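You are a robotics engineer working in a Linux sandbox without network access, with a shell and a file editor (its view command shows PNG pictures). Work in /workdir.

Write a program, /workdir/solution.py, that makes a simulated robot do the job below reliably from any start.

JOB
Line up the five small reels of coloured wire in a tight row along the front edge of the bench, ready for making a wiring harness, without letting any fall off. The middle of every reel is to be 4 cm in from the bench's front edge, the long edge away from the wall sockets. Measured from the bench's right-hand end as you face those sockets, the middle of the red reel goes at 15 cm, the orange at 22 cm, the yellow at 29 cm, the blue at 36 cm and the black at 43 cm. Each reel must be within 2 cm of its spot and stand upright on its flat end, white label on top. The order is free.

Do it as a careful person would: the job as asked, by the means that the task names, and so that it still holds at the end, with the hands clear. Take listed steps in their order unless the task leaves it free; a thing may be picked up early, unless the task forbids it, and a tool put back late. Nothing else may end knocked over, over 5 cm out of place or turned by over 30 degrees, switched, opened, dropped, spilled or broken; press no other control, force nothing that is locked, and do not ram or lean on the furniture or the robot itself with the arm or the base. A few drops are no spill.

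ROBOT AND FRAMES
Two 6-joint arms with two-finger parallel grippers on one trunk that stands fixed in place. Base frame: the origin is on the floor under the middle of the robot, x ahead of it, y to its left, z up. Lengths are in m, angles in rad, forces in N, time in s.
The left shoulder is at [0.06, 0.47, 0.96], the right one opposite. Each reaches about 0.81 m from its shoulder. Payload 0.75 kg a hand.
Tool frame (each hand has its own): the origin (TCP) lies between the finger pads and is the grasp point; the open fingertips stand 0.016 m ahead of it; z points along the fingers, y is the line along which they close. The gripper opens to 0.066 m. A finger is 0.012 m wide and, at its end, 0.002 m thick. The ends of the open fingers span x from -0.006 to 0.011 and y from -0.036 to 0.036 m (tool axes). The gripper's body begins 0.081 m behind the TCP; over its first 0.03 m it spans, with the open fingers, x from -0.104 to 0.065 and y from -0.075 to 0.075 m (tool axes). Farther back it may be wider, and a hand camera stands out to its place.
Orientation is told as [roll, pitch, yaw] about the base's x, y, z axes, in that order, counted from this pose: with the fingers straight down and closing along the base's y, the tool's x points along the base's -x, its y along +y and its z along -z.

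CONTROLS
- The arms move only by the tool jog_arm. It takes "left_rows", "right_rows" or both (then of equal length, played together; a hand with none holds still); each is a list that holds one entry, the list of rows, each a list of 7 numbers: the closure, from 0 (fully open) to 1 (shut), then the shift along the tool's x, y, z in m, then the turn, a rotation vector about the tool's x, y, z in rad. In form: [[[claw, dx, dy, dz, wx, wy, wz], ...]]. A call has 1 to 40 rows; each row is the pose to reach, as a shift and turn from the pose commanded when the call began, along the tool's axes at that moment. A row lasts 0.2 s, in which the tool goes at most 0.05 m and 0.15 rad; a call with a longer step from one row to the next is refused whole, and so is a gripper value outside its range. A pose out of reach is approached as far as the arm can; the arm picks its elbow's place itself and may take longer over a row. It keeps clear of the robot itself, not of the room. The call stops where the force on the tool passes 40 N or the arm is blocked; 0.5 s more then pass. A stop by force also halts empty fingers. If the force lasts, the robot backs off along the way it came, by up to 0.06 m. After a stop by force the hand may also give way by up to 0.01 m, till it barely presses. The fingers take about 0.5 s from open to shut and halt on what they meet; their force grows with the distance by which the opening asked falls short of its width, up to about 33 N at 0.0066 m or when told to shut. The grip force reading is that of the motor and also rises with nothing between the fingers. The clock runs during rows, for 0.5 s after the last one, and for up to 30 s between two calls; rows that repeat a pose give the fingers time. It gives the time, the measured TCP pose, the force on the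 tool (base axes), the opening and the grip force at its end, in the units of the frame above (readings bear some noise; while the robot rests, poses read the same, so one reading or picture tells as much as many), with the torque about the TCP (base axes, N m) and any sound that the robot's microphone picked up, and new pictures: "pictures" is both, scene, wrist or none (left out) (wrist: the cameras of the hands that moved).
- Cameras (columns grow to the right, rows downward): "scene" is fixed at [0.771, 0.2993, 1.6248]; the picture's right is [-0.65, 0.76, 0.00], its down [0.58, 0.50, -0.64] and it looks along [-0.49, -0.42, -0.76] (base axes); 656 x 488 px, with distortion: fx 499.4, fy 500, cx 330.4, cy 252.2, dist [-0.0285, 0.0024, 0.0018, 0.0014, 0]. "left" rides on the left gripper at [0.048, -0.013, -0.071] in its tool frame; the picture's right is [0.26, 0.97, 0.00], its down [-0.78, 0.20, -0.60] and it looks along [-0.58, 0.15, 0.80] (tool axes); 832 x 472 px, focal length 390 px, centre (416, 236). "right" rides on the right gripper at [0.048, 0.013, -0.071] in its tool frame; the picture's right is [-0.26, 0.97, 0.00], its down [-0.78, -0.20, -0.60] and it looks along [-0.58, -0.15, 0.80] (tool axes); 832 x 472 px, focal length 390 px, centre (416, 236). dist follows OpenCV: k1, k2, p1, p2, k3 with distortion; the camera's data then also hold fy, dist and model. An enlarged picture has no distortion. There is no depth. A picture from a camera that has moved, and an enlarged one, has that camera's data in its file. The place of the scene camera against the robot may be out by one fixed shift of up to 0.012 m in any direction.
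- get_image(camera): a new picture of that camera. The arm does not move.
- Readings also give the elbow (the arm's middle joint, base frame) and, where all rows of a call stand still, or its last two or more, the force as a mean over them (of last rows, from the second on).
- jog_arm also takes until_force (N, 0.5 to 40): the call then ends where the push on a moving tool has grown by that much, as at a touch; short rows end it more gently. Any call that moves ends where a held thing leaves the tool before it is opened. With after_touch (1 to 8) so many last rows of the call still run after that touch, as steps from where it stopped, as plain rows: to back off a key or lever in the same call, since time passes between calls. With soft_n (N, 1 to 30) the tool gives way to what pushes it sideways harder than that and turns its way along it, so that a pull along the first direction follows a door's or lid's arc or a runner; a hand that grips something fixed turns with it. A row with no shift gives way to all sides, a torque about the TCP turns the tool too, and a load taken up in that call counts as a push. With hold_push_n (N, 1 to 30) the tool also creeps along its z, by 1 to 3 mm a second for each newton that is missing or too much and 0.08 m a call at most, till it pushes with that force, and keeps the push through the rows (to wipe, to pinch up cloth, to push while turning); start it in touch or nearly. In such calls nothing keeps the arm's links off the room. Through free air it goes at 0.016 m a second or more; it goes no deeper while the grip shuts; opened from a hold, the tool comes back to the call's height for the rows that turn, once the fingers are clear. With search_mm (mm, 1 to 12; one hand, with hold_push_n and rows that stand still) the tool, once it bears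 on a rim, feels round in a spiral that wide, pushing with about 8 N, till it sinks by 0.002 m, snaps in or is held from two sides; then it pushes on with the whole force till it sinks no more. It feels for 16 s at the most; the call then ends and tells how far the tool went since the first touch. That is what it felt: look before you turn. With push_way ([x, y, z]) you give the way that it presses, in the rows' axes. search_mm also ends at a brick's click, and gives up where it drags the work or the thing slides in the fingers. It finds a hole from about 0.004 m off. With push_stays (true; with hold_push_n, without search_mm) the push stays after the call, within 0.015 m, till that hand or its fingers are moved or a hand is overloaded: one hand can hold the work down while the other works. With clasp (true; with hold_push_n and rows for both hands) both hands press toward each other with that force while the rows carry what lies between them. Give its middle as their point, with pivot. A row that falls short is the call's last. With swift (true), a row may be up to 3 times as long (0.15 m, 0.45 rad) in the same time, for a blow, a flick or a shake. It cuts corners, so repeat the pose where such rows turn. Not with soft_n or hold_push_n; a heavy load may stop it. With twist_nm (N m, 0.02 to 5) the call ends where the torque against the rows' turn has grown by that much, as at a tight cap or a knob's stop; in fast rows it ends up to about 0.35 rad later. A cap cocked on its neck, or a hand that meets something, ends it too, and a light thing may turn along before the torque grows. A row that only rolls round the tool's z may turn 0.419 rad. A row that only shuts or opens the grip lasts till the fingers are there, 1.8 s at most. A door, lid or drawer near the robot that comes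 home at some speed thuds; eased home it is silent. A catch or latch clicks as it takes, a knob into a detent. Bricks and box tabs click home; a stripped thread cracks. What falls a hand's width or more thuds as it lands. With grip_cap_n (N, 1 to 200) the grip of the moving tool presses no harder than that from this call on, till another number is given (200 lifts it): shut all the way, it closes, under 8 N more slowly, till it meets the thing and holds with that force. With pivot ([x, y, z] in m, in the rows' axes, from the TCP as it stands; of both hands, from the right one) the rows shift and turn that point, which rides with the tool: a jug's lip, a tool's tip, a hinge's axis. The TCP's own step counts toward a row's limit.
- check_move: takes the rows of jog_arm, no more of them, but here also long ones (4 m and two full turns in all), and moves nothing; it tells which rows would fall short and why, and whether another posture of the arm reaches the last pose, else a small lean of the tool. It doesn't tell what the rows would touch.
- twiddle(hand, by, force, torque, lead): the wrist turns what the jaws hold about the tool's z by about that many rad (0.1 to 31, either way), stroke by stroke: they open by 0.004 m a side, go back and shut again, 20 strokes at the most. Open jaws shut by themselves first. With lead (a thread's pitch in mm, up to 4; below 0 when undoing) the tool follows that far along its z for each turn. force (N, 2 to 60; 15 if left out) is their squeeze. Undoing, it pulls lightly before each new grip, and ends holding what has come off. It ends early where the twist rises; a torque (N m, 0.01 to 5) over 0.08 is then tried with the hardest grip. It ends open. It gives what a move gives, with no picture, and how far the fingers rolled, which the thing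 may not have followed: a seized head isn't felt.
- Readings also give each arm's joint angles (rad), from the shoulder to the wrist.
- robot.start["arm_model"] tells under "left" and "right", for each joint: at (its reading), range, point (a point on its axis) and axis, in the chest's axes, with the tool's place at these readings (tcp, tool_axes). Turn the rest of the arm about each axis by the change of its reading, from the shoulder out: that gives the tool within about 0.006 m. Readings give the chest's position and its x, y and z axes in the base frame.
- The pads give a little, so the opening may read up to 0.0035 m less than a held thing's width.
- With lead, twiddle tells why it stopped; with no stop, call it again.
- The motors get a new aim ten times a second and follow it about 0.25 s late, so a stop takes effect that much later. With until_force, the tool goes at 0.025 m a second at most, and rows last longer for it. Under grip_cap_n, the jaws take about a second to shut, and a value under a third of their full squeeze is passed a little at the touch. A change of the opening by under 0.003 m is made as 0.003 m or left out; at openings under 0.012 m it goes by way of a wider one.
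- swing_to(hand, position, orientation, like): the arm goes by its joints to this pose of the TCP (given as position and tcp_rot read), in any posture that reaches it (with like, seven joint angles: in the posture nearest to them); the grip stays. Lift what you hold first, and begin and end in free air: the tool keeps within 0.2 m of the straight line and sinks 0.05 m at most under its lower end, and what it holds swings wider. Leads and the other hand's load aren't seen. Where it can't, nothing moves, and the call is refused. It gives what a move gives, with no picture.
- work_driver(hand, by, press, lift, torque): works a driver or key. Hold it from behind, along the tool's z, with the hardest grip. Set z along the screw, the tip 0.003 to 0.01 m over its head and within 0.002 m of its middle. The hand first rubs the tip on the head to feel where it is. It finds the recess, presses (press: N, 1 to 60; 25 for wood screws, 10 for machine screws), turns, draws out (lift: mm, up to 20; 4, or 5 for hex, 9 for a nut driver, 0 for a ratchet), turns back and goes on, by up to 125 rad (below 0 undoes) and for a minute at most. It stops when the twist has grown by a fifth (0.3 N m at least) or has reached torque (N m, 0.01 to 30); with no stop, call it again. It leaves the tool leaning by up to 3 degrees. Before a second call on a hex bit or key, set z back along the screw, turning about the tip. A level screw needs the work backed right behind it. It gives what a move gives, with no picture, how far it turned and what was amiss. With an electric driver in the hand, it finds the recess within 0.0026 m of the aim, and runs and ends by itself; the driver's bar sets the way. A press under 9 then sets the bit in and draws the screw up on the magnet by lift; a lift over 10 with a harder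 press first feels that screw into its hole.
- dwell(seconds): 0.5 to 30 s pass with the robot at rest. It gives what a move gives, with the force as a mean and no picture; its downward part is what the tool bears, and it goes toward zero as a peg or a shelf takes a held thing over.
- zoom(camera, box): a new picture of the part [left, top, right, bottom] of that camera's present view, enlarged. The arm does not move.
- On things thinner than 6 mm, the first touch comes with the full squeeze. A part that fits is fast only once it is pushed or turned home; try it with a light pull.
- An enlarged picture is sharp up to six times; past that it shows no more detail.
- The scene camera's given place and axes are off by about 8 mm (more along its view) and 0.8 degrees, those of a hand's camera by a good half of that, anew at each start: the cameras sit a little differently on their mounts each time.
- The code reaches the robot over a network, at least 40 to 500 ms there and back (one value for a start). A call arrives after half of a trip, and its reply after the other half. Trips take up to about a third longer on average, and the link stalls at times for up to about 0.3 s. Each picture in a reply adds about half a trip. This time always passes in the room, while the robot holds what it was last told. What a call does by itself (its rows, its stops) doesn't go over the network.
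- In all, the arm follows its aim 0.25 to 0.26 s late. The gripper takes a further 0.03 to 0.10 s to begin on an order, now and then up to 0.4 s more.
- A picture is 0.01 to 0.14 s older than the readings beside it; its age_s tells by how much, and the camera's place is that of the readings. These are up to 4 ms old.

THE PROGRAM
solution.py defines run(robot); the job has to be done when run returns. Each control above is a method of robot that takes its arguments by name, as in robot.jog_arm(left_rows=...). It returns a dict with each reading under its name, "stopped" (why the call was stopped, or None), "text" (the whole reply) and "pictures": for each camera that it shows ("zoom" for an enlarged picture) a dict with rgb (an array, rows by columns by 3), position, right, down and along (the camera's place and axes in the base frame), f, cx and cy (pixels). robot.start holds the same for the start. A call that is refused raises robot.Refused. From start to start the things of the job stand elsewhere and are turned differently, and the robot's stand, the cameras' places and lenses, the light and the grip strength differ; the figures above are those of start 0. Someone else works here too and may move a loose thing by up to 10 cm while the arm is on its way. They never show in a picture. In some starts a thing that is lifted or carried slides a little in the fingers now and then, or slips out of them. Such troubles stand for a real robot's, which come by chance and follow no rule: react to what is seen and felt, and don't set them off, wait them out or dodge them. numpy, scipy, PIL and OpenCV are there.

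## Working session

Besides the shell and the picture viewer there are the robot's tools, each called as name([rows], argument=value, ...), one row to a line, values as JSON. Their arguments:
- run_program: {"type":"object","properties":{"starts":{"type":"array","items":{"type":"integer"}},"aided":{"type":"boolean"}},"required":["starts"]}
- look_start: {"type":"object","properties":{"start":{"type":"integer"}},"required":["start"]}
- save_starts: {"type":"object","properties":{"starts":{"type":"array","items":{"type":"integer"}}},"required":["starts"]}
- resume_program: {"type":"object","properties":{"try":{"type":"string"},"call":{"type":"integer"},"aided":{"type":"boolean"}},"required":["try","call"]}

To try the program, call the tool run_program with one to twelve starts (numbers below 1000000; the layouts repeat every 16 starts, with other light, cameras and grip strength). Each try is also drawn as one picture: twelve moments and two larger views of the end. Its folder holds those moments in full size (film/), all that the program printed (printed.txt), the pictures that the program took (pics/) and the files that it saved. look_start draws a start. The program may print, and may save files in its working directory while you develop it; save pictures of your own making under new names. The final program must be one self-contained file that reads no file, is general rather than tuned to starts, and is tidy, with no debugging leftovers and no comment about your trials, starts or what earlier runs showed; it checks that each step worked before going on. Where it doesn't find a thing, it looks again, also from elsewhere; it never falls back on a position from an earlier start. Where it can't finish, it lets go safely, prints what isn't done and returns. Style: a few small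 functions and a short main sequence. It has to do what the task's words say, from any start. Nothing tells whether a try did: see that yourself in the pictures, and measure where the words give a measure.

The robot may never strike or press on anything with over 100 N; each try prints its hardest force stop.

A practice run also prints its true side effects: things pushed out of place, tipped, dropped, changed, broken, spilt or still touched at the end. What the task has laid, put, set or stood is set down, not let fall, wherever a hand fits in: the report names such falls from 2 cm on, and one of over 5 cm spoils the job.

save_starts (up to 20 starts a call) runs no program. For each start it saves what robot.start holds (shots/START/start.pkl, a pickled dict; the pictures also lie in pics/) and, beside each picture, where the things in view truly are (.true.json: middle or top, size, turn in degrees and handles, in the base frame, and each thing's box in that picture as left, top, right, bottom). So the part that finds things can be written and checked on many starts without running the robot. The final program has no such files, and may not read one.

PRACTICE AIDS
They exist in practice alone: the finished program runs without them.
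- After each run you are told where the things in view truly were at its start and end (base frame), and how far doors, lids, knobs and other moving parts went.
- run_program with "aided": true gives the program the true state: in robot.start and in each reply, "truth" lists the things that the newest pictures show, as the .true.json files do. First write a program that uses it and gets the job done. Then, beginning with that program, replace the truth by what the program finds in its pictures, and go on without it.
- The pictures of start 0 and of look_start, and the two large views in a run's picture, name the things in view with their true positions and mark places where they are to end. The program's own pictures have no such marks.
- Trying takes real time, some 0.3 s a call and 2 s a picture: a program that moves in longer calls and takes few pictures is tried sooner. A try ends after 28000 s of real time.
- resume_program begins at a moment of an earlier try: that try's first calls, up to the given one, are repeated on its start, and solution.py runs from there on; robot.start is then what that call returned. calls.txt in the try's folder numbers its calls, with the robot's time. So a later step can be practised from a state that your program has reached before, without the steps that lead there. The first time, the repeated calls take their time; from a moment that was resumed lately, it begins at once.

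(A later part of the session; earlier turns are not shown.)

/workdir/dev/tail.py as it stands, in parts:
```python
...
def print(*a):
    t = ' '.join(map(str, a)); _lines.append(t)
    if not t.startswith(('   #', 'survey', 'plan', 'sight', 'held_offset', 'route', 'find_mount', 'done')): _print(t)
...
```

run_program(starts=[160,161,162,163,164,165,166,167])

```text
start 160: the program ran to its end; ended at 257 s after 171 calls; force stops 0; side effects: none; picture: runs/018_start160/film.png
truly, at the start (base frame, m): wire reel middle [0.52, -0.113, 0.815], turned -74.0 degrees; electronics bench middle [0.773, 0.55, 0.4], turned -90.0 degrees; wire reel middle [0.51, 0.11, 0.815], turned -90.0 degrees; wire reel middle [0.503, -0.201, 0.815], turned -21.0 degrees; wire reel middle [0.48, 0.22, 0.815], turned -90.0 degrees; wire reel middle [0.52, 0.0, 0.815], turned -90.0 degrees; sponge middle [0.665, -0.195, 0.816]; board brush middle [0.67, -0.115, 0.817], turned -10.0 degrees; meter probe middle [0.622, 0.112, 0.805], turned -90.0 degrees; water dish middle [0.668, -0.3, 0.816], turned -90.0 degrees; meter probe middle [0.652, 0.112, 0.805], turned -90.0 degrees; lithium cell middle [0.68, -0.048, 0.812], turned -90.0 degrees; probe lead middle [0.622, 0.255, 0.815]; lithium cell middle [0.68, -0.014, 0.812], turned -90.0 degrees; cell tray middle [0.68, -0.015, 0.805], turned -90.0 degrees; lithium cell middle [0.68, 0.02, 0.812], turned -90.0 degrees
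truly, at the end (base frame, m): wire reel middle [0.391, -0.199, 0.815], turned -72.0 degrees; electronics bench middle [0.773, 0.55, 0.4], turned -90.0 degrees; wire reel middle [0.39, -0.13, 0.815], turned -72.0 degrees; wire reel middle [0.39, -0.058, 0.815], turned 7.0 degrees; wire reel middle [0.389, 0.008, 0.815], turned -113.0 degrees; wire reel middle [0.39, 0.079, 0.815], turned -94.0 degrees; probe lead middle [0.622, 0.255, 0.815]
truly, parts that move: multimeter dial turns from 0 (shut) to 120 (open) degrees: 0 at the start, 0 to 0 on the way, 0 at the end; charge button slides from 0 (shut) to 3 (open) mm: -0 at the start, -0 to -0 on the way, -0 at the end; second sprung contact slides from 0 (shut) to 3 (open) mm: -0 at the start, -0 to -0 on the way, -0 at the end; first sprung contact slides from 0 (shut) to 3 (open) mm: -0 at the start, -0 to -0 on the way, -0 at the end
the yellow reel is not where it was
done: the red reel is 1 mm from its spot
done: the orange reel is 0 mm from its spot
done: the yellow reel is 2 mm from its spot
done: the blue reel is 3 mm from its spot
done: the black reel is 2 mm from its spot

start 161: the program ran to its end; ended at 256 s after 185 calls; force stops 0; side effects: none; picture: runs/018_start161/film.png
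truly, at the start (base frame, m): wire reel middle [0.499, -0.108, 0.815], turned -79.0 degrees; electronics bench middle [0.773, 0.55, 0.4], turned -90.0 degrees; wire reel middle [0.51, 0.11, 0.815], turned -90.0 degrees; wire reel middle [0.495, -0.197, 0.815], turned 66.0 degrees; wire reel middle [0.48, 0.22, 0.815], turned -90.0 degrees; wire reel middle [0.52, 0.0, 0.815], turned -90.0 degrees; sponge middle [0.665, -0.195, 0.816]; water dish middle [0.668, -0.3, 0.816], turned -90.0 degrees; board brush middle [0.67, -0.115, 0.817], turned -10.0 degrees; lithium cell middle [0.68, -0.048, 0.812], turned -90.0 degrees; lithium cell middle [0.68, -0.014, 0.812], turned -90.0 degrees; cell tray middle [0.68, -0.015, 0.805], turned -90.0 degrees; meter probe middle [0.622, 0.112, 0.805], turned -90.0 degrees; charge button middle [0.776, -0.18, 0.828], slid to -0.0 (shut 0.0, open 0.003); lithium cell middle [0.68, 0.02, 0.812], turned -90.0 degrees
truly, at the end (base frame, m): wire reel middle [0.39, -0.197, 0.815], turned -79.0 degrees; electronics bench middle [0.773, 0.55, 0.4], turned -90.0 degrees; wire reel middle [0.392, -0.129, 0.815], turned -81.0 degrees; wire reel middle [0.393, -0.059, 0.815], turned 85.0 degrees; wire reel middle [0.387, 0.007, 0.815], turned -113.0 degrees; wire reel middle [0.39, 0.078, 0.815], turned -94.0 degrees; probe lead middle [0.622, 0.255, 0.815]
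truly, parts that move: charge button slides from 0 (shut) to 3 (open) mm: -0 at the start, -0 to -0 on the way, -0 at the end; multimeter dial turns from 0 (shut) to 120 (open) degrees: 0 at the start, 0 to 0 on the way, 0 at the end; second sprung contact slides from 0 (shut) to 3 (open) mm: -0 at the start, -0 to -0 on the way, -0 at the end; first sprung contact slides from 0 (shut) to 3 (open) mm: -0 at the start, -0 to -0 on the way, -0 at the end
the black reel is not where it was
done: the red reel is 3 mm from its spot
done: the orange reel is 2 mm from its spot
done: the yellow reel is 4 mm from its spot
done: the blue reel is 4 mm from its spot
done: the black reel is 2 mm from its spot

start 162: the program ran to its end; ended at 257 s after 142 calls; force stops 0; side effects: none; picture: runs/018_start162/film.png
truly, at the start (base frame, m): wire reel middle [0.46, -0.11, 0.815], turned -90.0 degrees; electronics bench middle [0.723, 0.55, 0.4], turned -90.0 degrees; wire reel middle [0.46, 0.11, 0.815], turned -90.0 degrees; wire reel middle [0.469, -0.219, 0.815], turned -156.0 degrees; wire reel middle [0.43, 0.22, 0.815], turned -90.0 degrees; wire reel middle [0.47, 0.0, 0.815], turned -90.0 degrees; sponge middle [0.615, -0.195, 0.816]; board brush middle [0.62, -0.115, 0.817], turned -10.0 degrees; meter probe middle [0.572, 0.112, 0.805], turned -90.0 degrees; water dish middle [0.618, -0.3, 0.816], turned -90.0 degrees; lithium cell middle [0.63, -0.048, 0.812], turned -90.0 degrees; meter probe middle [0.602, 0.112, 0.805], turned -90.0 degrees; probe lead middle [0.572, 0.255, 0.815]; lithium cell middle [0.63, -0.014, 0.812], turned -90.0 degrees; cell tray middle [0.63, -0.015, 0.805], turned -90.0 degrees; multimeter dial middle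 [0.627, 0.25, 0.839], turned to 0.0 degrees (shut 0.0, open 120.0)
truly, at the end (base frame, m): wire reel middle [0.343, -0.199, 0.815], turned -89.0 degrees; electronics bench middle [0.723, 0.55, 0.4], turned -90.0 degrees; wire reel middle [0.343, -0.129, 0.815], turned -53.0 degrees; wire reel middle [0.342, -0.062, 0.815], turned -132.0 degrees; wire reel middle [0.34, 0.013, 0.815], turned -116.0 degrees; wire reel middle [0.342, 0.08, 0.815], turned -95.0 degrees; probe lead middle [0.572, 0.255, 0.815]; multimeter dial middle [0.627, 0.25, 0.839], turned to 0.0 degrees (shut 0.0, open 120.0)
truly, parts that move: multimeter dial turns from 0 (shut) to 120 (open) degrees: 0 at the start, 0 to 0 on the way, 0 at the end; charge button slides from 0 (shut) to 3 (open) mm: -0 at the start, -0 to -0 on the way, -0 at the end; second sprung contact slides from 0 (shut) to 3 (open) mm: -0 at the start, -0 to -0 on the way, -0 at the end; test motor disc turns from 0 (shut) to 360 (open) degrees: -0 at the start, -0 to -0 on the way, -0 at the end
done: the red reel is 4 mm from its spot
done: the orange reel is 3 mm from its spot
done: the yellow reel is 3 mm from its spot
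done: the blue reel is 3 mm from its spot
done: the black reel is 2 mm from its spot

start 163: the program ran to its end; ended at 252 s after 142 calls; force stops 0; side effects: none; picture: runs/018_start163/film.png
truly, at the start (base frame, m): wire reel middle [0.473, -0.096, 0.815], turned 23.0 degrees; electronics bench middle [0.723, 0.55, 0.4], turned -90.0 degrees; wire reel middle [0.46, 0.11, 0.815], turned -90.0 degrees; wire reel middle [0.475, -0.199, 0.815], turned 98.0 degrees; wire reel middle [0.43, 0.22, 0.815], turned -90.0 degrees; wire reel middle [0.47, 0.0, 0.815], turned -90.0 degrees; meter probe middle [0.572, 0.112, 0.805], turned -90.0 degrees; meter probe middle [0.602, 0.112, 0.805], turned -90.0 degrees; probe lead middle [0.572, 0.255, 0.815]; multimeter dial middle [0.627, 0.25, 0.839], turned to 0.0 degrees (shut 0.0, open 120.0); sponge middle [0.615, -0.195, 0.816]; lithium cell middle [0.63, 0.02, 0.812], turned -90.0 degrees; board brush middle [0.62, -0.115, 0.817], turned -10.0 degrees; probe lead middle [0.643, 0.151, 0.809]; lithium cell middle [0.63, -0.014, 0.812], turned -90.0 degrees; cell tray middle [0.63, -0.015, 0.805], turned -90.0 degrees
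truly, at the end (base frame, m): wire reel middle [0.341, -0.199, 0.815], turned 27.0 degrees; electronics bench middle [0.723, 0.55, 0.4], turned -90.0 degrees; wire reel middle [0.339, -0.128, 0.815], turned -72.0 degrees; wire reel middle [0.337, -0.058, 0.815], turned 121.0 degrees; wire reel middle [0.338, 0.005, 0.815], turned -114.0 degrees; wire reel middle [0.341, 0.078, 0.815], turned -96.0 degrees
truly, parts that move: multimeter dial turns from 0 (shut) to 120 (open) degrees: 0 at the start, 0 to 0 on the way, 0 at the end; charge button slides from 0 (shut) to 3 (open) mm: -0 at the start, -0 to -0 on the way, -0 at the end; second sprung contact slides from 0 (shut) to 3 (open) mm: -0 at the start, -0 to -0 on the way, -0 at the end; first sprung contact slides from 0 (shut) to 3 (open) mm: -0 at the start, -0 to -0 on the way, -0 at the end; test motor disc turns from 0 (shut) to 360 (open) degrees: -0 at the start, -0 to -0 on the way, -0 at the end
done: the red reel is 1 mm from its spot
done: the orange reel is 1 mm from its spot
done: the yellow reel is 3 mm from its spot
done: the blue reel is 6 mm from its spot
done: the black reel is 3 mm from its spot

start 164: the program ran to its end; ended at 242 s after 153 calls; force stops 0; side effects: none; picture: runs/018_start164/film.png
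truly, at the start (base frame, m): wire reel middle [0.477, -0.191, 0.815], turned -71.0 degrees; electronics bench middle [0.723, 0.5, 0.4], turned -90.0 degrees; wire reel middle [0.46, 0.06, 0.815], turned -90.0 degrees; wire reel middle [0.452, -0.282, 0.815], turned -64.0 degrees; wire reel middle [0.43, 0.17, 0.815], turned -90.0 degrees; wire reel middle [0.47, -0.05, 0.815], turned -90.0 degrees; meter probe middle [0.572, 0.062, 0.805], turned -90.0 degrees; meter probe middle [0.602, 0.062, 0.805], turned -90.0 degrees; probe lead middle [0.572, 0.205, 0.815]; lithium cell middle [0.63, -0.03, 0.812], turned -90.0 degrees; lithium cell middle [0.63, -0.064, 0.812], turned -90.0 degrees; probe lead middle [0.643, 0.101, 0.809]; cell tray middle [0.63, -0.065, 0.805], turned -90.0 degrees; multimeter dial middle [0.627, 0.2, 0.839], turned to 0.0 degrees (shut 0.0, open 120.0); lithium cell middle [0.63, -0.098, 0.812], turned -90.0 degrees; multimeter middle [0.639, 0.2, 0.82], turned -90.0 degrees
truly, at the end (base frame, m): wire reel middle [0.344, -0.25, 0.815], turned -77.0 degrees; electronics bench middle [0.723, 0.5, 0.4], turned -90.0 degrees; wire reel middle [0.341, -0.181, 0.815], turned -73.0 degrees; wire reel middle [0.341, -0.107, 0.815], turned -38.0 degrees; wire reel middle [0.344, -0.041, 0.815], turned -122.0 degrees; wire reel middle [0.337, 0.032, 0.815], turned -75.0 degrees; probe lead middle [0.572, 0.205, 0.815]
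truly, parts that move: multimeter dial turns from 0 (shut) to 120 (open) degrees: 0 at the start, 0 to 0 on the way, 0 at the end; charge button slides from 0 (shut) to 3 (open) mm: -0 at the start, -0 to -0 on the way, -0 at the end; first sprung contact slides from 0 (shut) to 3 (open) mm: -0 at the start, -0 to -0 on the way, -0 at the end; second sprung contact slides from 0 (shut) to 3 (open) mm: -0 at the start, -0 to -0 on the way, -0 at the end
the red reel is not where it was
done: the red reel is 5 mm from its spot
done: the orange reel is 2 mm from its spot
done: the yellow reel is 4 mm from its spot
done: the blue reel is 5 mm from its spot
done: the black reel is 3 mm from its spot

start 165: the program ran to its end; ended at 259 s after 174 calls; force stops 0; side effects: none; picture: runs/018_start165/film.png
truly, at the start (base frame, m): wire reel middle [0.501, -0.123, 0.815], turned -179.0 degrees; electronics bench middle [0.773, 0.55, 0.4], turned -90.0 degrees; wire reel middle [0.51, 0.11, 0.815], turned -90.0 degrees; wire reel middle [0.513, -0.208, 0.815], turned 2.0 degrees; wire reel middle [0.48, 0.22, 0.815], turned -90.0 degrees; wire reel middle [0.52, 0.0, 0.815], turned -90.0 degrees; sponge middle [0.665, -0.195, 0.816]; meter probe middle [0.622, 0.112, 0.805], turned -90.0 degrees; water dish middle [0.668, -0.3, 0.816], turned -90.0 degrees; board brush middle [0.67, -0.115, 0.817], turned -10.0 degrees; probe lead middle [0.622, 0.255, 0.815]; meter probe middle [0.652, 0.112, 0.805], turned -90.0 degrees; lithium cell middle [0.68, -0.048, 0.812], turned -90.0 degrees; multimeter dial middle [0.677, 0.25, 0.839], turned to 0.0 degrees (shut 0.0, open 120.0); lithium cell middle [0.68, 0.02, 0.812], turned -90.0 degrees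; probe lead middle [0.693, 0.151, 0.809]
truly, at the end (base frame, m): wire reel middle [0.394, -0.197, 0.815], turned -179.0 degrees; electronics bench middle [0.773, 0.55, 0.4], turned -90.0 degrees; wire reel middle [0.39, -0.13, 0.815], turned -53.0 degrees; wire reel middle [0.394, -0.06, 0.815], turned 13.0 degrees; wire reel middle [0.388, 0.009, 0.815], turned -114.0 degrees; wire reel middle [0.389, 0.081, 0.815], turned -95.0 degrees
truly, parts that move: multimeter dial turns from 0 (shut) to 120 (open) degrees: 0 at the start, 0 to 0 on the way, 0 at the end; charge button slides from 0 (shut) to 3 (open) mm: -0 at the start, -0 to -0 on the way, -0 at the end; second sprung contact slides from 0 (shut) to 3 (open) mm: -0 at the start, -0 to -0 on the way, -0 at the end; first sprung contact slides from 0 (shut) to 3 (open) mm: -0 at the start, -0 to -0 on the way, -0 at the end; test motor disc turns from 0 (shut) to 360 (open) degrees: -0 at the start, -0 to -0 on the way, -0 at the end
done: the red reel is 5 mm from its spot
done: the orange reel is 1 mm from its spot
done: the yellow reel is 4 mm from its spot
done: the blue reel is 1 mm from its spot
done: the black reel is 1 mm from its spot

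start 166: the program ran to its end; ended at 258 s after 183 calls; force stops 0; side effects: none; picture: runs/018_start166/film.png
truly, at the start (base frame, m): wire reel middle [0.475, -0.084, 0.815], turned 11.0 degrees; electronics bench middle [0.723, 0.6, 0.4], turned -90.0 degrees; wire reel middle [0.46, 0.16, 0.815], turned -90.0 degrees; wire reel middle [0.448, -0.165, 0.815], turned -72.0 degrees; wire reel middle [0.43, 0.27, 0.815], turned -90.0 degrees; wire reel middle [0.47, 0.05, 0.815], turned -90.0 degrees; meter probe middle [0.572, 0.162, 0.805], turned -90.0 degrees; probe lead middle [0.572, 0.305, 0.815]; meter probe middle [0.602, 0.162, 0.805], turned -90.0 degrees; multimeter dial middle [0.627, 0.3, 0.839], turned to 0.0 degrees (shut 0.0, open 120.0); probe lead middle [0.643, 0.201, 0.809]; multimeter middle [0.639, 0.3, 0.82], turned -90.0 degrees; lithium cell middle [0.63, 0.07, 0.812], turned -90.0 degrees; lithium cell middle [0.63, 0.036, 0.812], turned -90.0 degrees; sponge middle [0.615, -0.145, 0.816]; cell tray middle [0.63, 0.035, 0.805], turned -90.0 degrees
truly, at the end (base frame, m): wire reel middle [0.339, -0.147, 0.815], turned 18.0 degrees; electronics bench middle [0.723, 0.6, 0.4], turned -90.0 degrees; wire reel middle [0.333, -0.082, 0.815], turned -124.0 degrees; wire reel middle [0.341, -0.009, 0.815], turned -52.0 degrees; wire reel middle [0.335, 0.057, 0.815], turned -117.0 degrees; wire reel middle [0.34, 0.131, 0.815], turned -97.0 degrees; meter probe middle [0.572, 0.162, 0.805], turned -90.0 degrees
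truly, parts that move: multimeter dial turns from 0 (shut) to 120 (open) degrees: 0 at the start, 0 to 0 on the way, 0 at the end; charge button slides from 0 (shut) to 3 (open) mm: -0 at the start, -0 to -0 on the way, -0 at the end; first sprung contact slides from 0 (shut) to 3 (open) mm: -0 at the start, -0 to -0 on the way, -0 at the end; test motor disc turns from 0 (shut) to 360 (open) degrees: -0 at the start, -0 to -0 on the way, -0 at the end; second sprung contact slides from 0 (shut) to 3 (open) mm: -0 at the start, -0 to -0 on the way, -0 at the end
done: the red reel is 3 mm from its spot
done: the orange reel is 7 mm from its spot
done: the yellow reel is 2 mm from its spot
done: the blue reel is 5 mm from its spot
done: the black reel is 1 mm from its spot

start 167: the program ran to its end; ended at 216 s after 137 calls; force stops 0; side effects: none; picture: runs/018_start167/film.png
truly, at the start (base frame, m): wire reel middle [0.465, -0.185, 0.815], turned 104.0 degrees; electronics bench middle [0.723, 0.5, 0.4], turned -90.0 degrees; wire reel middle [0.46, 0.06, 0.815], turned -90.0 degrees; wire reel middle [0.479, -0.272, 0.815], turned 112.0 degrees; wire reel middle [0.43, 0.17, 0.815], turned -90.0 degrees; wire reel middle [0.47, -0.05, 0.815], turned -90.0 degrees; meter probe middle [0.572, 0.062, 0.805], turned -90.0 degrees; sponge middle [0.615, -0.245, 0.816]; meter probe middle [0.602, 0.062, 0.805], turned -90.0 degrees; board brush middle [0.62, -0.165, 0.817], turned -10.0 degrees; probe lead middle [0.572, 0.205, 0.815]; water dish middle [0.618, -0.35, 0.816], turned -90.0 degrees; lithium cell middle [0.63, -0.03, 0.812], turned -90.0 degrees; lithium cell middle [0.63, -0.064, 0.812], turned -90.0 degrees; probe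 lead middle [0.643, 0.101, 0.809]; cell tray middle [0.63, -0.065, 0.805], turned -90.0 degrees
truly, at the end (base frame, m): wire reel middle [0.339, -0.248, 0.815], turned 110.0 degrees; electronics bench middle [0.723, 0.5, 0.4], turned -90.0 degrees; wire reel middle [0.339, -0.179, 0.815], turned -81.0 degrees; wire reel middle [0.333, -0.11, 0.815], turned 130.0 degrees; wire reel middle [0.341, -0.038, 0.815], turned -122.0 degrees; wire reel middle [0.339, 0.032, 0.815], turned -74.0 degrees; probe lead middle [0.572, 0.205, 0.815]
truly, parts that move: multimeter dial turns from 0 (shut) to 120 (open) degrees: 0 at the start, 0 to 0 on the way, 0 at the end; charge button slides from 0 (shut) to 3 (open) mm: -0 at the start, -0 to -0 on the way, -0 at the end; second sprung contact slides from 0 (shut) to 3 (open) mm: -0 at the start, -0 to -0 on the way, -0 at the end; first sprung contact slides from 0 (shut) to 3 (open) mm: -0 at the start, -0 to -0 on the way, -0 at the end
done: the red reel is 1 mm from its spot
done: the orange reel is 0 mm from its spot
done: the yellow reel is 6 mm from its spot
done: the blue reel is 2 mm from its spot
done: the black reel is 1 mm from its spot
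```

run_program(starts=[168,169,170,171,172,173,174,175])

```text
start 168: the program ran to its end; ended at 291 s after 161 calls; force stops 0; side effects: none; picture: runs/019_start168/film.png
truly, at the start (base frame, m): wire reel middle [0.502, -0.132, 0.815], turned 75.0 degrees; electronics bench middle [0.773, 0.55, 0.4], turned -90.0 degrees; wire reel middle [0.51, 0.11, 0.815], turned -90.0 degrees; wire reel middle [0.528, -0.237, 0.815], turned -56.0 degrees; wire reel middle [0.48, 0.22, 0.815], turned -90.0 degrees; wire reel middle [0.52, 0.0, 0.815], turned -90.0 degrees; meter probe middle [0.622, 0.112, 0.805], turned -90.0 degrees; probe lead middle [0.622, 0.255, 0.815]; meter probe middle [0.652, 0.112, 0.805], turned -90.0 degrees; lithium cell middle [0.68, 0.02, 0.812], turned -90.0 degrees; multimeter dial middle [0.677, 0.25, 0.839], turned to 0.0 degrees (shut 0.0, open 120.0); probe lead middle [0.693, 0.151, 0.809]; lithium cell middle [0.68, -0.014, 0.812], turned -90.0 degrees; cell tray middle [0.68, -0.015, 0.805], turned -90.0 degrees; multimeter middle [0.689, 0.25, 0.82], turned -90.0 degrees; lithium cell middle [0.68, -0.048, 0.812], turned -90.0 degrees
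truly, at the end (base frame, m): wire reel middle [0.395, -0.199, 0.815], turned 71.0 degrees; electronics bench middle [0.773, 0.55, 0.4], turned -90.0 degrees; wire reel middle [0.392, -0.128, 0.815], turned -53.0 degrees; wire reel middle [0.389, -0.061, 0.815], turned -32.0 degrees; wire reel middle [0.393, 0.004, 0.815], turned -114.0 degrees; wire reel middle [0.387, 0.078, 0.815], turned -95.0 degrees; probe lead middle [0.622, 0.255, 0.815]
truly, parts that move: multimeter dial turns from 0 (shut) to 120 (open) degrees: 0 at the start, 0 to 0 on the way, 0 at the end; charge button slides from 0 (shut) to 3 (open) mm: -0 at the start, -0 to -0 on the way, -0 at the end; second sprung contact slides from 0 (shut) to 3 (open) mm: -0 at the start, -0 to -0 on the way, -0 at the end; first sprung contact slides from 0 (shut) to 3 (open) mm: -0 at the start, -0 to -0 on the way, -0 at the end; test motor disc turns from 0 (shut) to 360 (open) degrees: -0 at the start, -0 to -0 on the way, -0 at the end
the red reel is not where it was
done: the red reel is 5 mm from its spot
done: the orange reel is 4 mm from its spot
done: the yellow reel is 1 mm from its spot
done: the blue reel is 7 mm from its spot
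done: the black reel is 3 mm from its spot

start 169: the program ran to its end; ended at 246 s after 147 calls; force stops 0; side effects: none; picture: runs/019_start169/film.png
truly, at the start (base frame, m): wire reel middle [0.504, -0.124, 0.815], turned 129.0 degrees; electronics bench middle [0.773, 0.55, 0.4], turned -90.0 degrees; wire reel middle [0.51, 0.11, 0.815], turned -90.0 degrees; wire reel middle [0.502, -0.209, 0.815], turned -171.0 degrees; wire reel middle [0.48, 0.22, 0.815], turned -90.0 degrees; wire reel middle [0.52, 0.0, 0.815], turned -90.0 degrees; meter probe middle [0.622, 0.112, 0.805], turned -90.0 degrees; probe lead middle [0.622, 0.255, 0.815]; meter probe middle [0.652, 0.112, 0.805], turned -90.0 degrees; lithium cell middle [0.68, 0.02, 0.812], turned -90.0 degrees; multimeter dial middle [0.677, 0.25, 0.839], turned to 0.0 degrees (shut 0.0, open 120.0); probe lead middle [0.693, 0.151, 0.809]; lithium cell middle [0.68, -0.014, 0.812], turned -90.0 degrees; cell tray middle [0.68, -0.015, 0.805], turned -90.0 degrees; multimeter middle [0.689, 0.25, 0.82], turned -90.0 degrees; lithium cell middle [0.68, -0.048, 0.812], turned -90.0 degrees
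truly, at the end (base frame, m): wire reel middle [0.39, -0.197, 0.815], turned 130.0 degrees; electronics bench middle [0.773, 0.55, 0.4], turned -90.0 degrees; wire reel middle [0.391, -0.128, 0.815], turned -63.0 degrees; wire reel middle [0.391, -0.057, 0.815], turned -150.0 degrees; wire reel middle [0.391, 0.008, 0.815], turned -114.0 degrees; wire reel middle [0.392, 0.082, 0.815], turned -94.0 degrees; probe lead middle [0.622, 0.255, 0.815]
truly, parts that move: multimeter dial turns from 0 (shut) to 120 (open) degrees: 0 at the start, 0 to 0 on the way, 0 at the end; charge button slides from 0 (shut) to 3 (open) mm: -0 at the start, -0 to -0 on the way, -0 at the end; second sprung contact slides from 0 (shut) to 3 (open) mm: -0 at the start, -0 to -0 on the way, -0 at the end
done: the red reel is 3 mm from its spot
done: the orange reel is 2 mm from its spot
done: the yellow reel is 3 mm from its spot
done: the blue reel is 3 mm from its spot
done: the black reel is 3 mm from its spot

start 170: the program ran to its end; ended at 300 s after 174 calls; force stops 0; side effects: none; picture: runs/019_start170/film.png
truly, at the start (base frame, m): wire reel middle [0.514, -0.093, 0.815], turned -174.0 degrees; electronics bench middle [0.773, 0.6, 0.4], turned -90.0 degrees; wire reel middle [0.51, 0.16, 0.815], turned -90.0 degrees; wire reel middle [0.516, -0.182, 0.815], turned 98.0 degrees; wire reel middle [0.48, 0.27, 0.815], turned -90.0 degrees; wire reel middle [0.52, 0.05, 0.815], turned -90.0 degrees; sponge middle [0.665, -0.145, 0.816]; board brush middle [0.67, -0.065, 0.817], turned -10.0 degrees; water dish middle [0.668, -0.25, 0.816], turned -90.0 degrees; lithium cell middle [0.68, 0.002, 0.812], turned -90.0 degrees; lithium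 cell middle [0.68, 0.036, 0.812], turned -90.0 degrees; cell tray middle [0.68, 0.035, 0.805], turned -90.0 degrees; lithium cell middle [0.68, 0.07, 0.812], turned -90.0 degrees
truly, at the end (base frame, m): wire reel middle [0.386, -0.148, 0.815], turned -169.0 degrees; electronics bench middle [0.773, 0.6, 0.4], turned -90.0 degrees; wire reel middle [0.388, -0.08, 0.815], turned -82.0 degrees; wire reel middle [0.386, -0.009, 0.815], turned 120.0 degrees; wire reel middle [0.383, 0.063, 0.815], turned -115.0 degrees; wire reel middle [0.385, 0.126, 0.815], turned -105.0 degrees; probe lead middle [0.622, 0.305, 0.815]
truly, parts that move: multimeter dial turns from 0 (shut) to 120 (open) degrees: 0 at the start, 0 to 0 on the way, 0 at the end; test motor disc turns from 0 (shut) to 360 (open) degrees: -0 at the start, -0 to -0 on the way, -0 at the end; charge button slides from 0 (shut) to 3 (open) mm: -0 at the start, -0 to -0 on the way, -0 at the end; second sprung contact slides from 0 (shut) to 3 (open) mm: -0 at the start, -0 to -0 on the way, -0 at the end
done: the red reel is 3 mm from its spot
done: the orange reel is 2 mm from its spot
done: the yellow reel is 3 mm from its spot
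done: the blue reel is 7 mm from its spot
done: the black reel is 6 mm from its spot

start 171: the program ran to its end; ended at 318 s after 228 calls; force stops 0; side effects: none; picture: runs/019_start171/film.png
truly, at the start (base frame, m): wire reel middle [0.514, -0.193, 0.815], turned 22.0 degrees; electronics bench middle [0.773, 0.5, 0.4], turned -90.0 degrees; wire reel middle [0.51, 0.06, 0.815], turned -90.0 degrees; wire reel middle [0.51, -0.27, 0.815], turned -90.0 degrees; wire reel middle [0.48, 0.17, 0.815], turned -90.0 degrees; wire reel middle [0.52, -0.05, 0.815], turned -90.0 degrees; meter probe middle [0.622, 0.062, 0.805], turned -90.0 degrees; probe lead middle [0.622, 0.205, 0.815]; meter probe middle [0.652, 0.062, 0.805], turned -90.0 degrees; sponge middle [0.665, -0.245, 0.816]; multimeter dial middle [0.677, 0.2, 0.839], turned to 0.0 degrees (shut 0.0, open 120.0); board brush middle [0.67, -0.165, 0.817], turned -10.0 degrees; probe lead middle [0.693, 0.101, 0.809]; lithium cell middle [0.68, -0.03, 0.812], turned -90.0 degrees; water dish middle [0.668, -0.35, 0.816], turned -90.0 degrees; multimeter middle [0.689, 0.2, 0.82], turned -90.0 degrees
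truly, at the end (base frame, m): wire reel middle [0.393, -0.25, 0.815], turned 22.0 degrees; electronics bench middle [0.773, 0.5, 0.4], turned -90.0 degrees; wire reel middle [0.391, -0.178, 0.815], turned -55.0 degrees; wire reel middle [0.394, -0.109, 0.815], turned -87.0 degrees; wire reel middle [0.387, -0.04, 0.815], turned -122.0 degrees; wire reel middle [0.389, 0.031, 0.815], turned -67.0 degrees
truly, parts that move: multimeter dial turns from 0 (shut) to 120 (open) degrees: 0 at the start, 0 to 0 on the way, 0 at the end; charge button slides from 0 (shut) to 3 (open) mm: -0 at the start, -0 to -0 on the way, -0 at the end; second sprung contact slides from 0 (shut) to 3 (open) mm: -0 at the start, -0 to -0 on the way, -0 at the end; first sprung contact slides from 0 (shut) to 3 (open) mm: -0 at the start, -0 to -0 on the way, -0 at the end; test motor disc turns from 0 (shut) to 360 (open) degrees: -0 at the start, -0 to -0 on the way, -0 at the end
the blue reel is not where it was
done: the red reel is 4 mm from its spot
done: the orange reel is 2 mm from its spot
done: the yellow reel is 5 mm from its spot
done: the blue reel is 2 mm from its spot
done: the black reel is 1 mm from its spot

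start 172: the program ran to its end; ended at 430 s after 234 calls; force stops 0; side effects: none; picture: runs/019_start172/film.png
truly, at the start (base frame, m): wire reel middle [0.47, -0.107, 0.815], turned -139.0 degrees; electronics bench middle [0.723, 0.55, 0.4], turned -90.0 degrees; wire reel middle [0.46, 0.11, 0.815], turned -90.0 degrees; wire reel middle [0.447, -0.235, 0.815], turned 66.0 degrees; wire reel middle [0.43, 0.22, 0.815], turned -90.0 degrees; wire reel middle [0.47, 0.0, 0.815], turned -90.0 degrees; meter probe middle [0.572, 0.112, 0.805], turned -90.0 degrees; meter probe middle [0.602, 0.112, 0.805], turned -90.0 degrees; probe lead middle [0.572, 0.255, 0.815]; lithium cell middle [0.63, 0.02, 0.812], turned -90.0 degrees; lithium cell middle [0.63, -0.014, 0.812], turned -90.0 degrees; probe lead middle [0.643, 0.151, 0.809]; cell tray middle [0.63, -0.015, 0.805], turned -90.0 degrees; multimeter dial middle [0.627, 0.25, 0.839], turned to 0.0 degrees (shut 0.0, open 120.0); lithium cell middle [0.63, -0.048, 0.812], turned -90.0 degrees; board brush middle [0.62, -0.115, 0.817], turned -10.0 degrees
truly, at the end (base frame, m): wire reel middle [0.341, -0.195, 0.815], turned -137.0 degrees; electronics bench middle [0.723, 0.55, 0.4], turned -90.0 degrees; wire reel middle [0.338, -0.128, 0.815], turned -79.0 degrees; wire reel middle [0.338, -0.06, 0.815], turned 91.0 degrees; wire reel middle [0.343, 0.017, 0.815], turned -115.0 degrees; wire reel middle [0.344, 0.085, 0.815], turned -95.0 degrees; probe lead middle [0.572, 0.255, 0.815]; multimeter dial middle [0.627, 0.25, 0.839], turned to 0.0 degrees (shut 0.0, open 120.0)
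truly, parts that move: multimeter dial turns from 0 (shut) to 120 (open) degrees: 0 at the start, 0 to 0 on the way, 0 at the end; charge button slides from 0 (shut) to 3 (open) mm: -0 at the start, -0 to -0 on the way, -0 at the end; first sprung contact slides from 0 (shut) to 3 (open) mm: -0 at the start, -0 to -0 on the way, -0 at the end; second sprung contact slides from 0 (shut) to 3 (open) mm: -0 at the start, -0 to -0 on the way, -0 at the end; test motor disc turns from 0 (shut) to 360 (open) degrees: -0 at the start, -0 to -0 on the way, -0 at the end
the orange reel is not where it was
done: the red reel is 5 mm from its spot
done: the orange reel is 2 mm from its spot
done: the yellow reel is 2 mm from its spot
done: the blue reel is 7 mm from its spot
done: the black reel is 7 mm from its spot

start 173: the program ran to its end; ended at 211 s after 128 calls; force stops 0; side effects: none; picture: runs/019_start173/film.png
truly, at the start (base frame, m): wire reel middle [0.461, -0.048, 0.815], turned -11.0 degrees; electronics bench middle [0.723, 0.6, 0.4], turned -90.0 degrees; wire reel middle [0.46, 0.16, 0.815], turned -90.0 degrees; wire reel middle [0.45, -0.18, 0.815], turned 97.0 degrees; wire reel middle [0.43, 0.27, 0.815], turned -90.0 degrees; wire reel middle [0.47, 0.05, 0.815], turned -90.0 degrees; sponge middle [0.615, -0.145, 0.816]; board brush middle [0.62, -0.065, 0.817], turned -10.0 degrees; meter probe middle [0.572, 0.162, 0.805], turned -90.0 degrees; water dish middle [0.618, -0.25, 0.816], turned -90.0 degrees; lithium cell middle [0.63, 0.002, 0.812], turned -90.0 degrees; probe lead middle [0.572, 0.305, 0.815]; meter probe middle [0.602, 0.162, 0.805], turned -90.0 degrees; lithium cell middle [0.63, 0.036,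 0.812], turned -90.0 degrees; cell tray middle [0.63, 0.035, 0.805], turned -90.0 degrees; multimeter dial middle [0.627, 0.3, 0.839], turned to 0.0 degrees (shut 0.0, open 120.0)
truly, at the end (base frame, m): wire reel middle [0.337, -0.148, 0.815], turned -8.0 degrees; electronics bench middle [0.723, 0.6, 0.4], turned -90.0 degrees; wire reel middle [0.339, -0.077, 0.815], turned -124.0 degrees; wire reel middle [0.338, -0.013, 0.815], turned 118.0 degrees; wire reel middle [0.34, 0.058, 0.815], turned -117.0 degrees; wire reel middle [0.34, 0.126, 0.815], turned -96.0 degrees; meter probe middle [0.572, 0.162, 0.805], turned -90.0 degrees
truly, parts that move: multimeter dial turns from 0 (shut) to 120 (open) degrees: 0 at the start, 0 to 0 on the way, 0 at the end; test motor disc turns from 0 (shut) to 360 (open) degrees: -0 at the start, -0 to -0 on the way, -0 at the end; charge button slides from 0 (shut) to 3 (open) mm: -0 at the start, -0 to -0 on the way, -0 at the end; second sprung contact slides from 0 (shut) to 3 (open) mm: -0 at the start, -0 to -0 on the way, -0 at the end
done: the red reel is 3 mm from its spot
done: the orange reel is 3 mm from its spot
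done: the yellow reel is 4 mm from its spot
done: the blue reel is 2 mm from its spot
done: the black reel is 5 mm from its spot

start 174: the program ran to its end; ended at 258 s after 189 calls; force stops 0; side effects: none; picture: runs/019_start174/film.png
truly, at the start (base frame, m): wire reel middle [0.423, -0.134, 0.815], turned -164.0 degrees; electronics bench middle [0.673, 0.55, 0.4], turned -90.0 degrees; wire reel middle [0.41, 0.11, 0.815], turned -90.0 degrees; wire reel middle [0.427, -0.227, 0.815], turned 60.0 degrees; wire reel middle [0.38, 0.22, 0.815], turned -90.0 degrees; wire reel middle [0.42, 0.0, 0.815], turned -90.0 degrees; meter probe middle [0.522, 0.112, 0.805], turned -90.0 degrees; probe lead middle [0.522, 0.255, 0.815]; meter probe middle [0.552, 0.112, 0.805], turned -90.0 degrees; multimeter dial middle [0.577, 0.25, 0.839], turned to 0.0 degrees (shut 0.0, open 120.0); sponge middle [0.565, -0.195, 0.816]; probe lead middle [0.593, 0.151, 0.809]; water dish middle [0.568, -0.3, 0.816], turned -90.0 degrees; lithium cell middle [0.58, 0.02, 0.812], turned -90.0 degrees; board brush middle [0.57, -0.115, 0.817], turned -10.0 degrees; multimeter middle [0.589, 0.25, 0.82], turned -90.0 degrees
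truly, at the end (base frame, m): wire reel middle [0.294, -0.2, 0.815], turned -156.0 degrees; electronics bench middle [0.673, 0.55, 0.4], turned -90.0 degrees; wire reel middle [0.29, -0.131, 0.815], turned -76.0 degrees; wire reel middle [0.287, -0.058, 0.815], turned 86.0 degrees; wire reel middle [0.295, 0.006, 0.815], turned -116.0 degrees; wire reel middle [0.291, 0.083, 0.815], turned -97.0 degrees; probe lead middle [0.522, 0.255, 0.815]; multimeter dial middle [0.577, 0.25, 0.839], turned to 0.0 degrees (shut 0.0, open 120.0); multimeter middle [0.589, 0.25, 0.82], turned -90.0 degrees; meter probe middle [0.522, 0.112, 0.805], turned -90.0 degrees; meter probe middle [0.552, 0.112, 0.805], turned -90.0 degrees
truly, parts that move: multimeter dial turns from 0 (shut) to 120 (open) degrees: 0 at the start, 0 to 0 on the way, 0 at the end; charge button slides from 0 (shut) to 3 (open) mm: -0 at the start, -0 to -0 on the way, -0 at the end; test motor disc turns from 0 (shut) to 360 (open) degrees: -0 at the start, -0 to -0 on the way, -0 at the end; second sprung contact slides from 0 (shut) to 3 (open) mm: -0 at the start, -0 to -0 on the way, -0 at the end; first sprung contact slides from 0 (shut) to 3 (open) mm: -0 at the start, -0 to -0 on the way, -0 at the end
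done: the red reel is 4 mm from its spot
done: the orange reel is 1 mm from its spot
done: the yellow reel is 4 mm from its spot
done: the blue reel is 7 mm from its spot
done: the black reel is 3 mm from its spot

start 175: the program ran to its end; ended at 239 s after 142 calls; force stops 0; side effects: none; picture: runs/019_start175/film.png
truly, at the start (base frame, m): wire reel middle [0.495, -0.112, 0.815], turned 67.0 degrees; electronics bench middle [0.773, 0.55, 0.4], turned -90.0 degrees; wire reel middle [0.51, 0.11, 0.815], turned -90.0 degrees; wire reel middle [0.521, -0.199, 0.815], turned -8.0 degrees; wire reel middle [0.48, 0.22, 0.815], turned -90.0 degrees; wire reel middle [0.52, 0.0, 0.815], turned -90.0 degrees; meter probe middle [0.622, 0.112, 0.805], turned -90.0 degrees; meter probe middle [0.652, 0.112, 0.805], turned -90.0 degrees; probe lead middle [0.622, 0.255, 0.815]; lithium cell middle [0.68, 0.02, 0.812], turned -90.0 degrees; multimeter dial middle [0.677, 0.25, 0.839], turned to 0.0 degrees (shut 0.0, open 120.0); probe lead middle [0.693, 0.151, 0.809]; lithium cell middle [0.68, -0.014, 0.812], turned -90.0 degrees; cell tray middle [0.68, -0.015, 0.805], turned -90.0 degrees; lithium cell middle [0.68, -0.048, 0.812], turned -90.0 degrees; multimeter middle [0.689, 0.25, 0.82], turned -90.0 degrees
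truly, at the end (base frame, m): wire reel middle [0.392, -0.197, 0.815], turned 66.0 degrees; electronics bench middle [0.773, 0.55, 0.4], turned -90.0 degrees; wire reel middle [0.395, -0.131, 0.815], turned -54.0 degrees; wire reel middle [0.388, -0.061, 0.815], turned 4.0 degrees; wire reel middle [0.393, 0.008, 0.815], turned -113.0 degrees; wire reel middle [0.391, 0.077, 0.815], turned -94.0 degrees; probe lead middle [0.622, 0.255, 0.815]
truly, parts that move: multimeter dial turns from 0 (shut) to 120 (open) degrees: 0 at the start, 0 to 0 on the way, 0 at the end; charge button slides from 0 (shut) to 3 (open) mm: -0 at the start, -0 to -0 on the way, -0 at the end; second sprung contact slides from 0 (shut) to 3 (open) mm: -0 at the start, -0 to -0 on the way, -0 at the end; first sprung contact slides from 0 (shut) to 3 (open) mm: -0 at the start, -0 to -0 on the way, -0 at the end; test motor disc turns from 0 (shut) to 360 (open) degrees: -0 at the start, -0 to -0 on the way, -0 at the end
done: the red reel is 3 mm from its spot
done: the orange reel is 5 mm from its spot
done: the yellow reel is 2 mm from its spot
done: the blue reel is 4 mm from its spot
done: the black reel is 4 mm from its spot
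```

View /workdir/runs/018_start166/film.png

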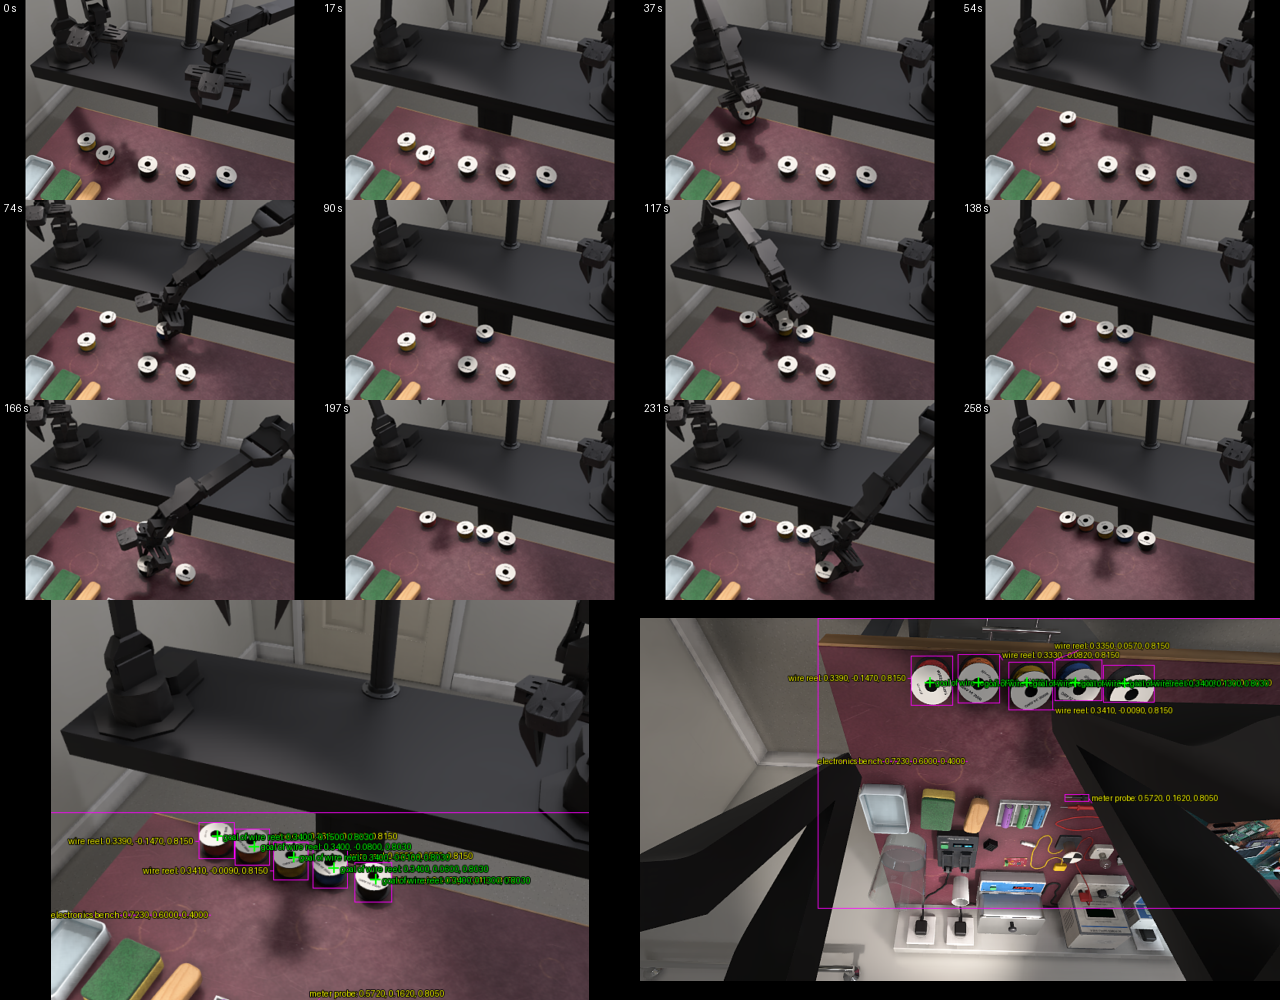

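```bash
cd /workdir && ls runs/019_start172 && cat runs/019_start172/printed.txt && python3 - <<'E'
import numpy as np
D={160:((.773,.55),[(.391,-.199),(.39,-.13),(.39,-.058),(.389,.008),(.39,.079)]),
161:((.773,.55),[(.39,-.197),(.392,-.129),(.393,-.059),(.387,.007),(.39,.078)]),
162:((.723,.55),[(.343,-.199),(.343,-.129),(.342,-.062),(.34,.013),(.342,.08)]),
163:((.723,.55),[(.341,-.199),(.339,-.128),(.337,-.058),(.338,.005),(.341,.078)]),
164:((.723,.5),[(.344,-.25),(.341,-.181),(.341,-.107),(.344,-.041),(.337,.032)]),
165:((.773,.55),[(.394,-.197),(.39,-.13),(.394,-.06),(.388,.009),(.389,.081)]),
166:((.723,.6),[(.339,-.147),(.333,-.082),(.341,-.009),(.335,.057),(.34,.131)]),
167:((.723,.5),[(.339,-.248),(.339,-.179),(.333,-.11),(.341,-.038),(.339,.032)]),
168:((.773,.55),[(.395,-.199),(.392,-.128),(.389,-.061),(.393,.004),(.387,.078)]),
169:((.773,.55),[(.39,-.197),(.391,-.128),(.391,-.057),(.391,.008),(.392,.082)]),
170:((.773,.6),[(.386,-.148),(.388,-.08),(.386,-.009),(.383,.063),(.385,.126)]),
171:((.773,.5),[(.393,-.25),(.391,-.178),(.394,-.109),(.387,-.04),(.389,.031)]),
172:((.723,.55),[(.341,-.195),(.338,-.128),(.338,-.06),(.343,.017),(.344,.085)]),
173:((.723,.6),[(.337,-.148),(.339,-.077),(.338,-.013),(.34,.058),(.34,.126)]),
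174:((.673,.55),[(.294,-.2),(.29,-.131),(.287,-.058),(.295,.006),(.291,.083)]),
175:((.773,.55),[(.392,-.197),(.395,-.131),(.388,-.061),(.393,.008),(.391,.077)])}
for s,(c,p) in D.items():
    g=np.array([(c[0]-.383,c[1]-.75+.07*k) for k in range(5)])
    print(s,np.round(np.linalg.norm(np.array(p)-g,axis=1)*1000,1))
E
cut -c1-150 runs/019_start172/calls.txt | awk 'NR<=240' | grep -nE "swing_to" | wc -l
```

```text
calls.txt
film
film.png
pics
printed.txt
solution.py
the orange reel is not where it was
done: the red reel is 5 mm from its spot
done: the orange reel is 2 mm from its spot
done: the yellow reel is 2 mm from its spot
done: the blue reel is 7 mm from its spot
done: the black reel is 7 mm from its spot
160 [1.4 0.  2.  2.2 1. ]
161 [3.  2.2 3.2 4.2 2. ]
162 [3.2 3.2 2.8 3.  2. ]
163 [1.4 2.2 3.6 5.4 2.2]
164 [4.  1.4 3.2 4.1 3.6]
165 [5.  0.  4.  2.2 1.4]
166 [3.2 7.3 1.4 5.8 1. ]
167 [2.2 1.4 7.  2.2 2.2]
168 [5.1 2.8 1.4 6.7 3.6]
169 [3.  2.2 3.2 2.2 2.8]
170 [4.5 2.  4.1 7.6 6.4]
171 [3.  2.2 4.1 3.  1.4]
172 [5.1 2.8 2.  7.6 6.4]
173 [3.6 3.2 3.6 2.  4. ]
174 [4.  1.  3.6 6.4 3.2]
175 [3.6 5.1 2.2 3.6 3.2]
41
```

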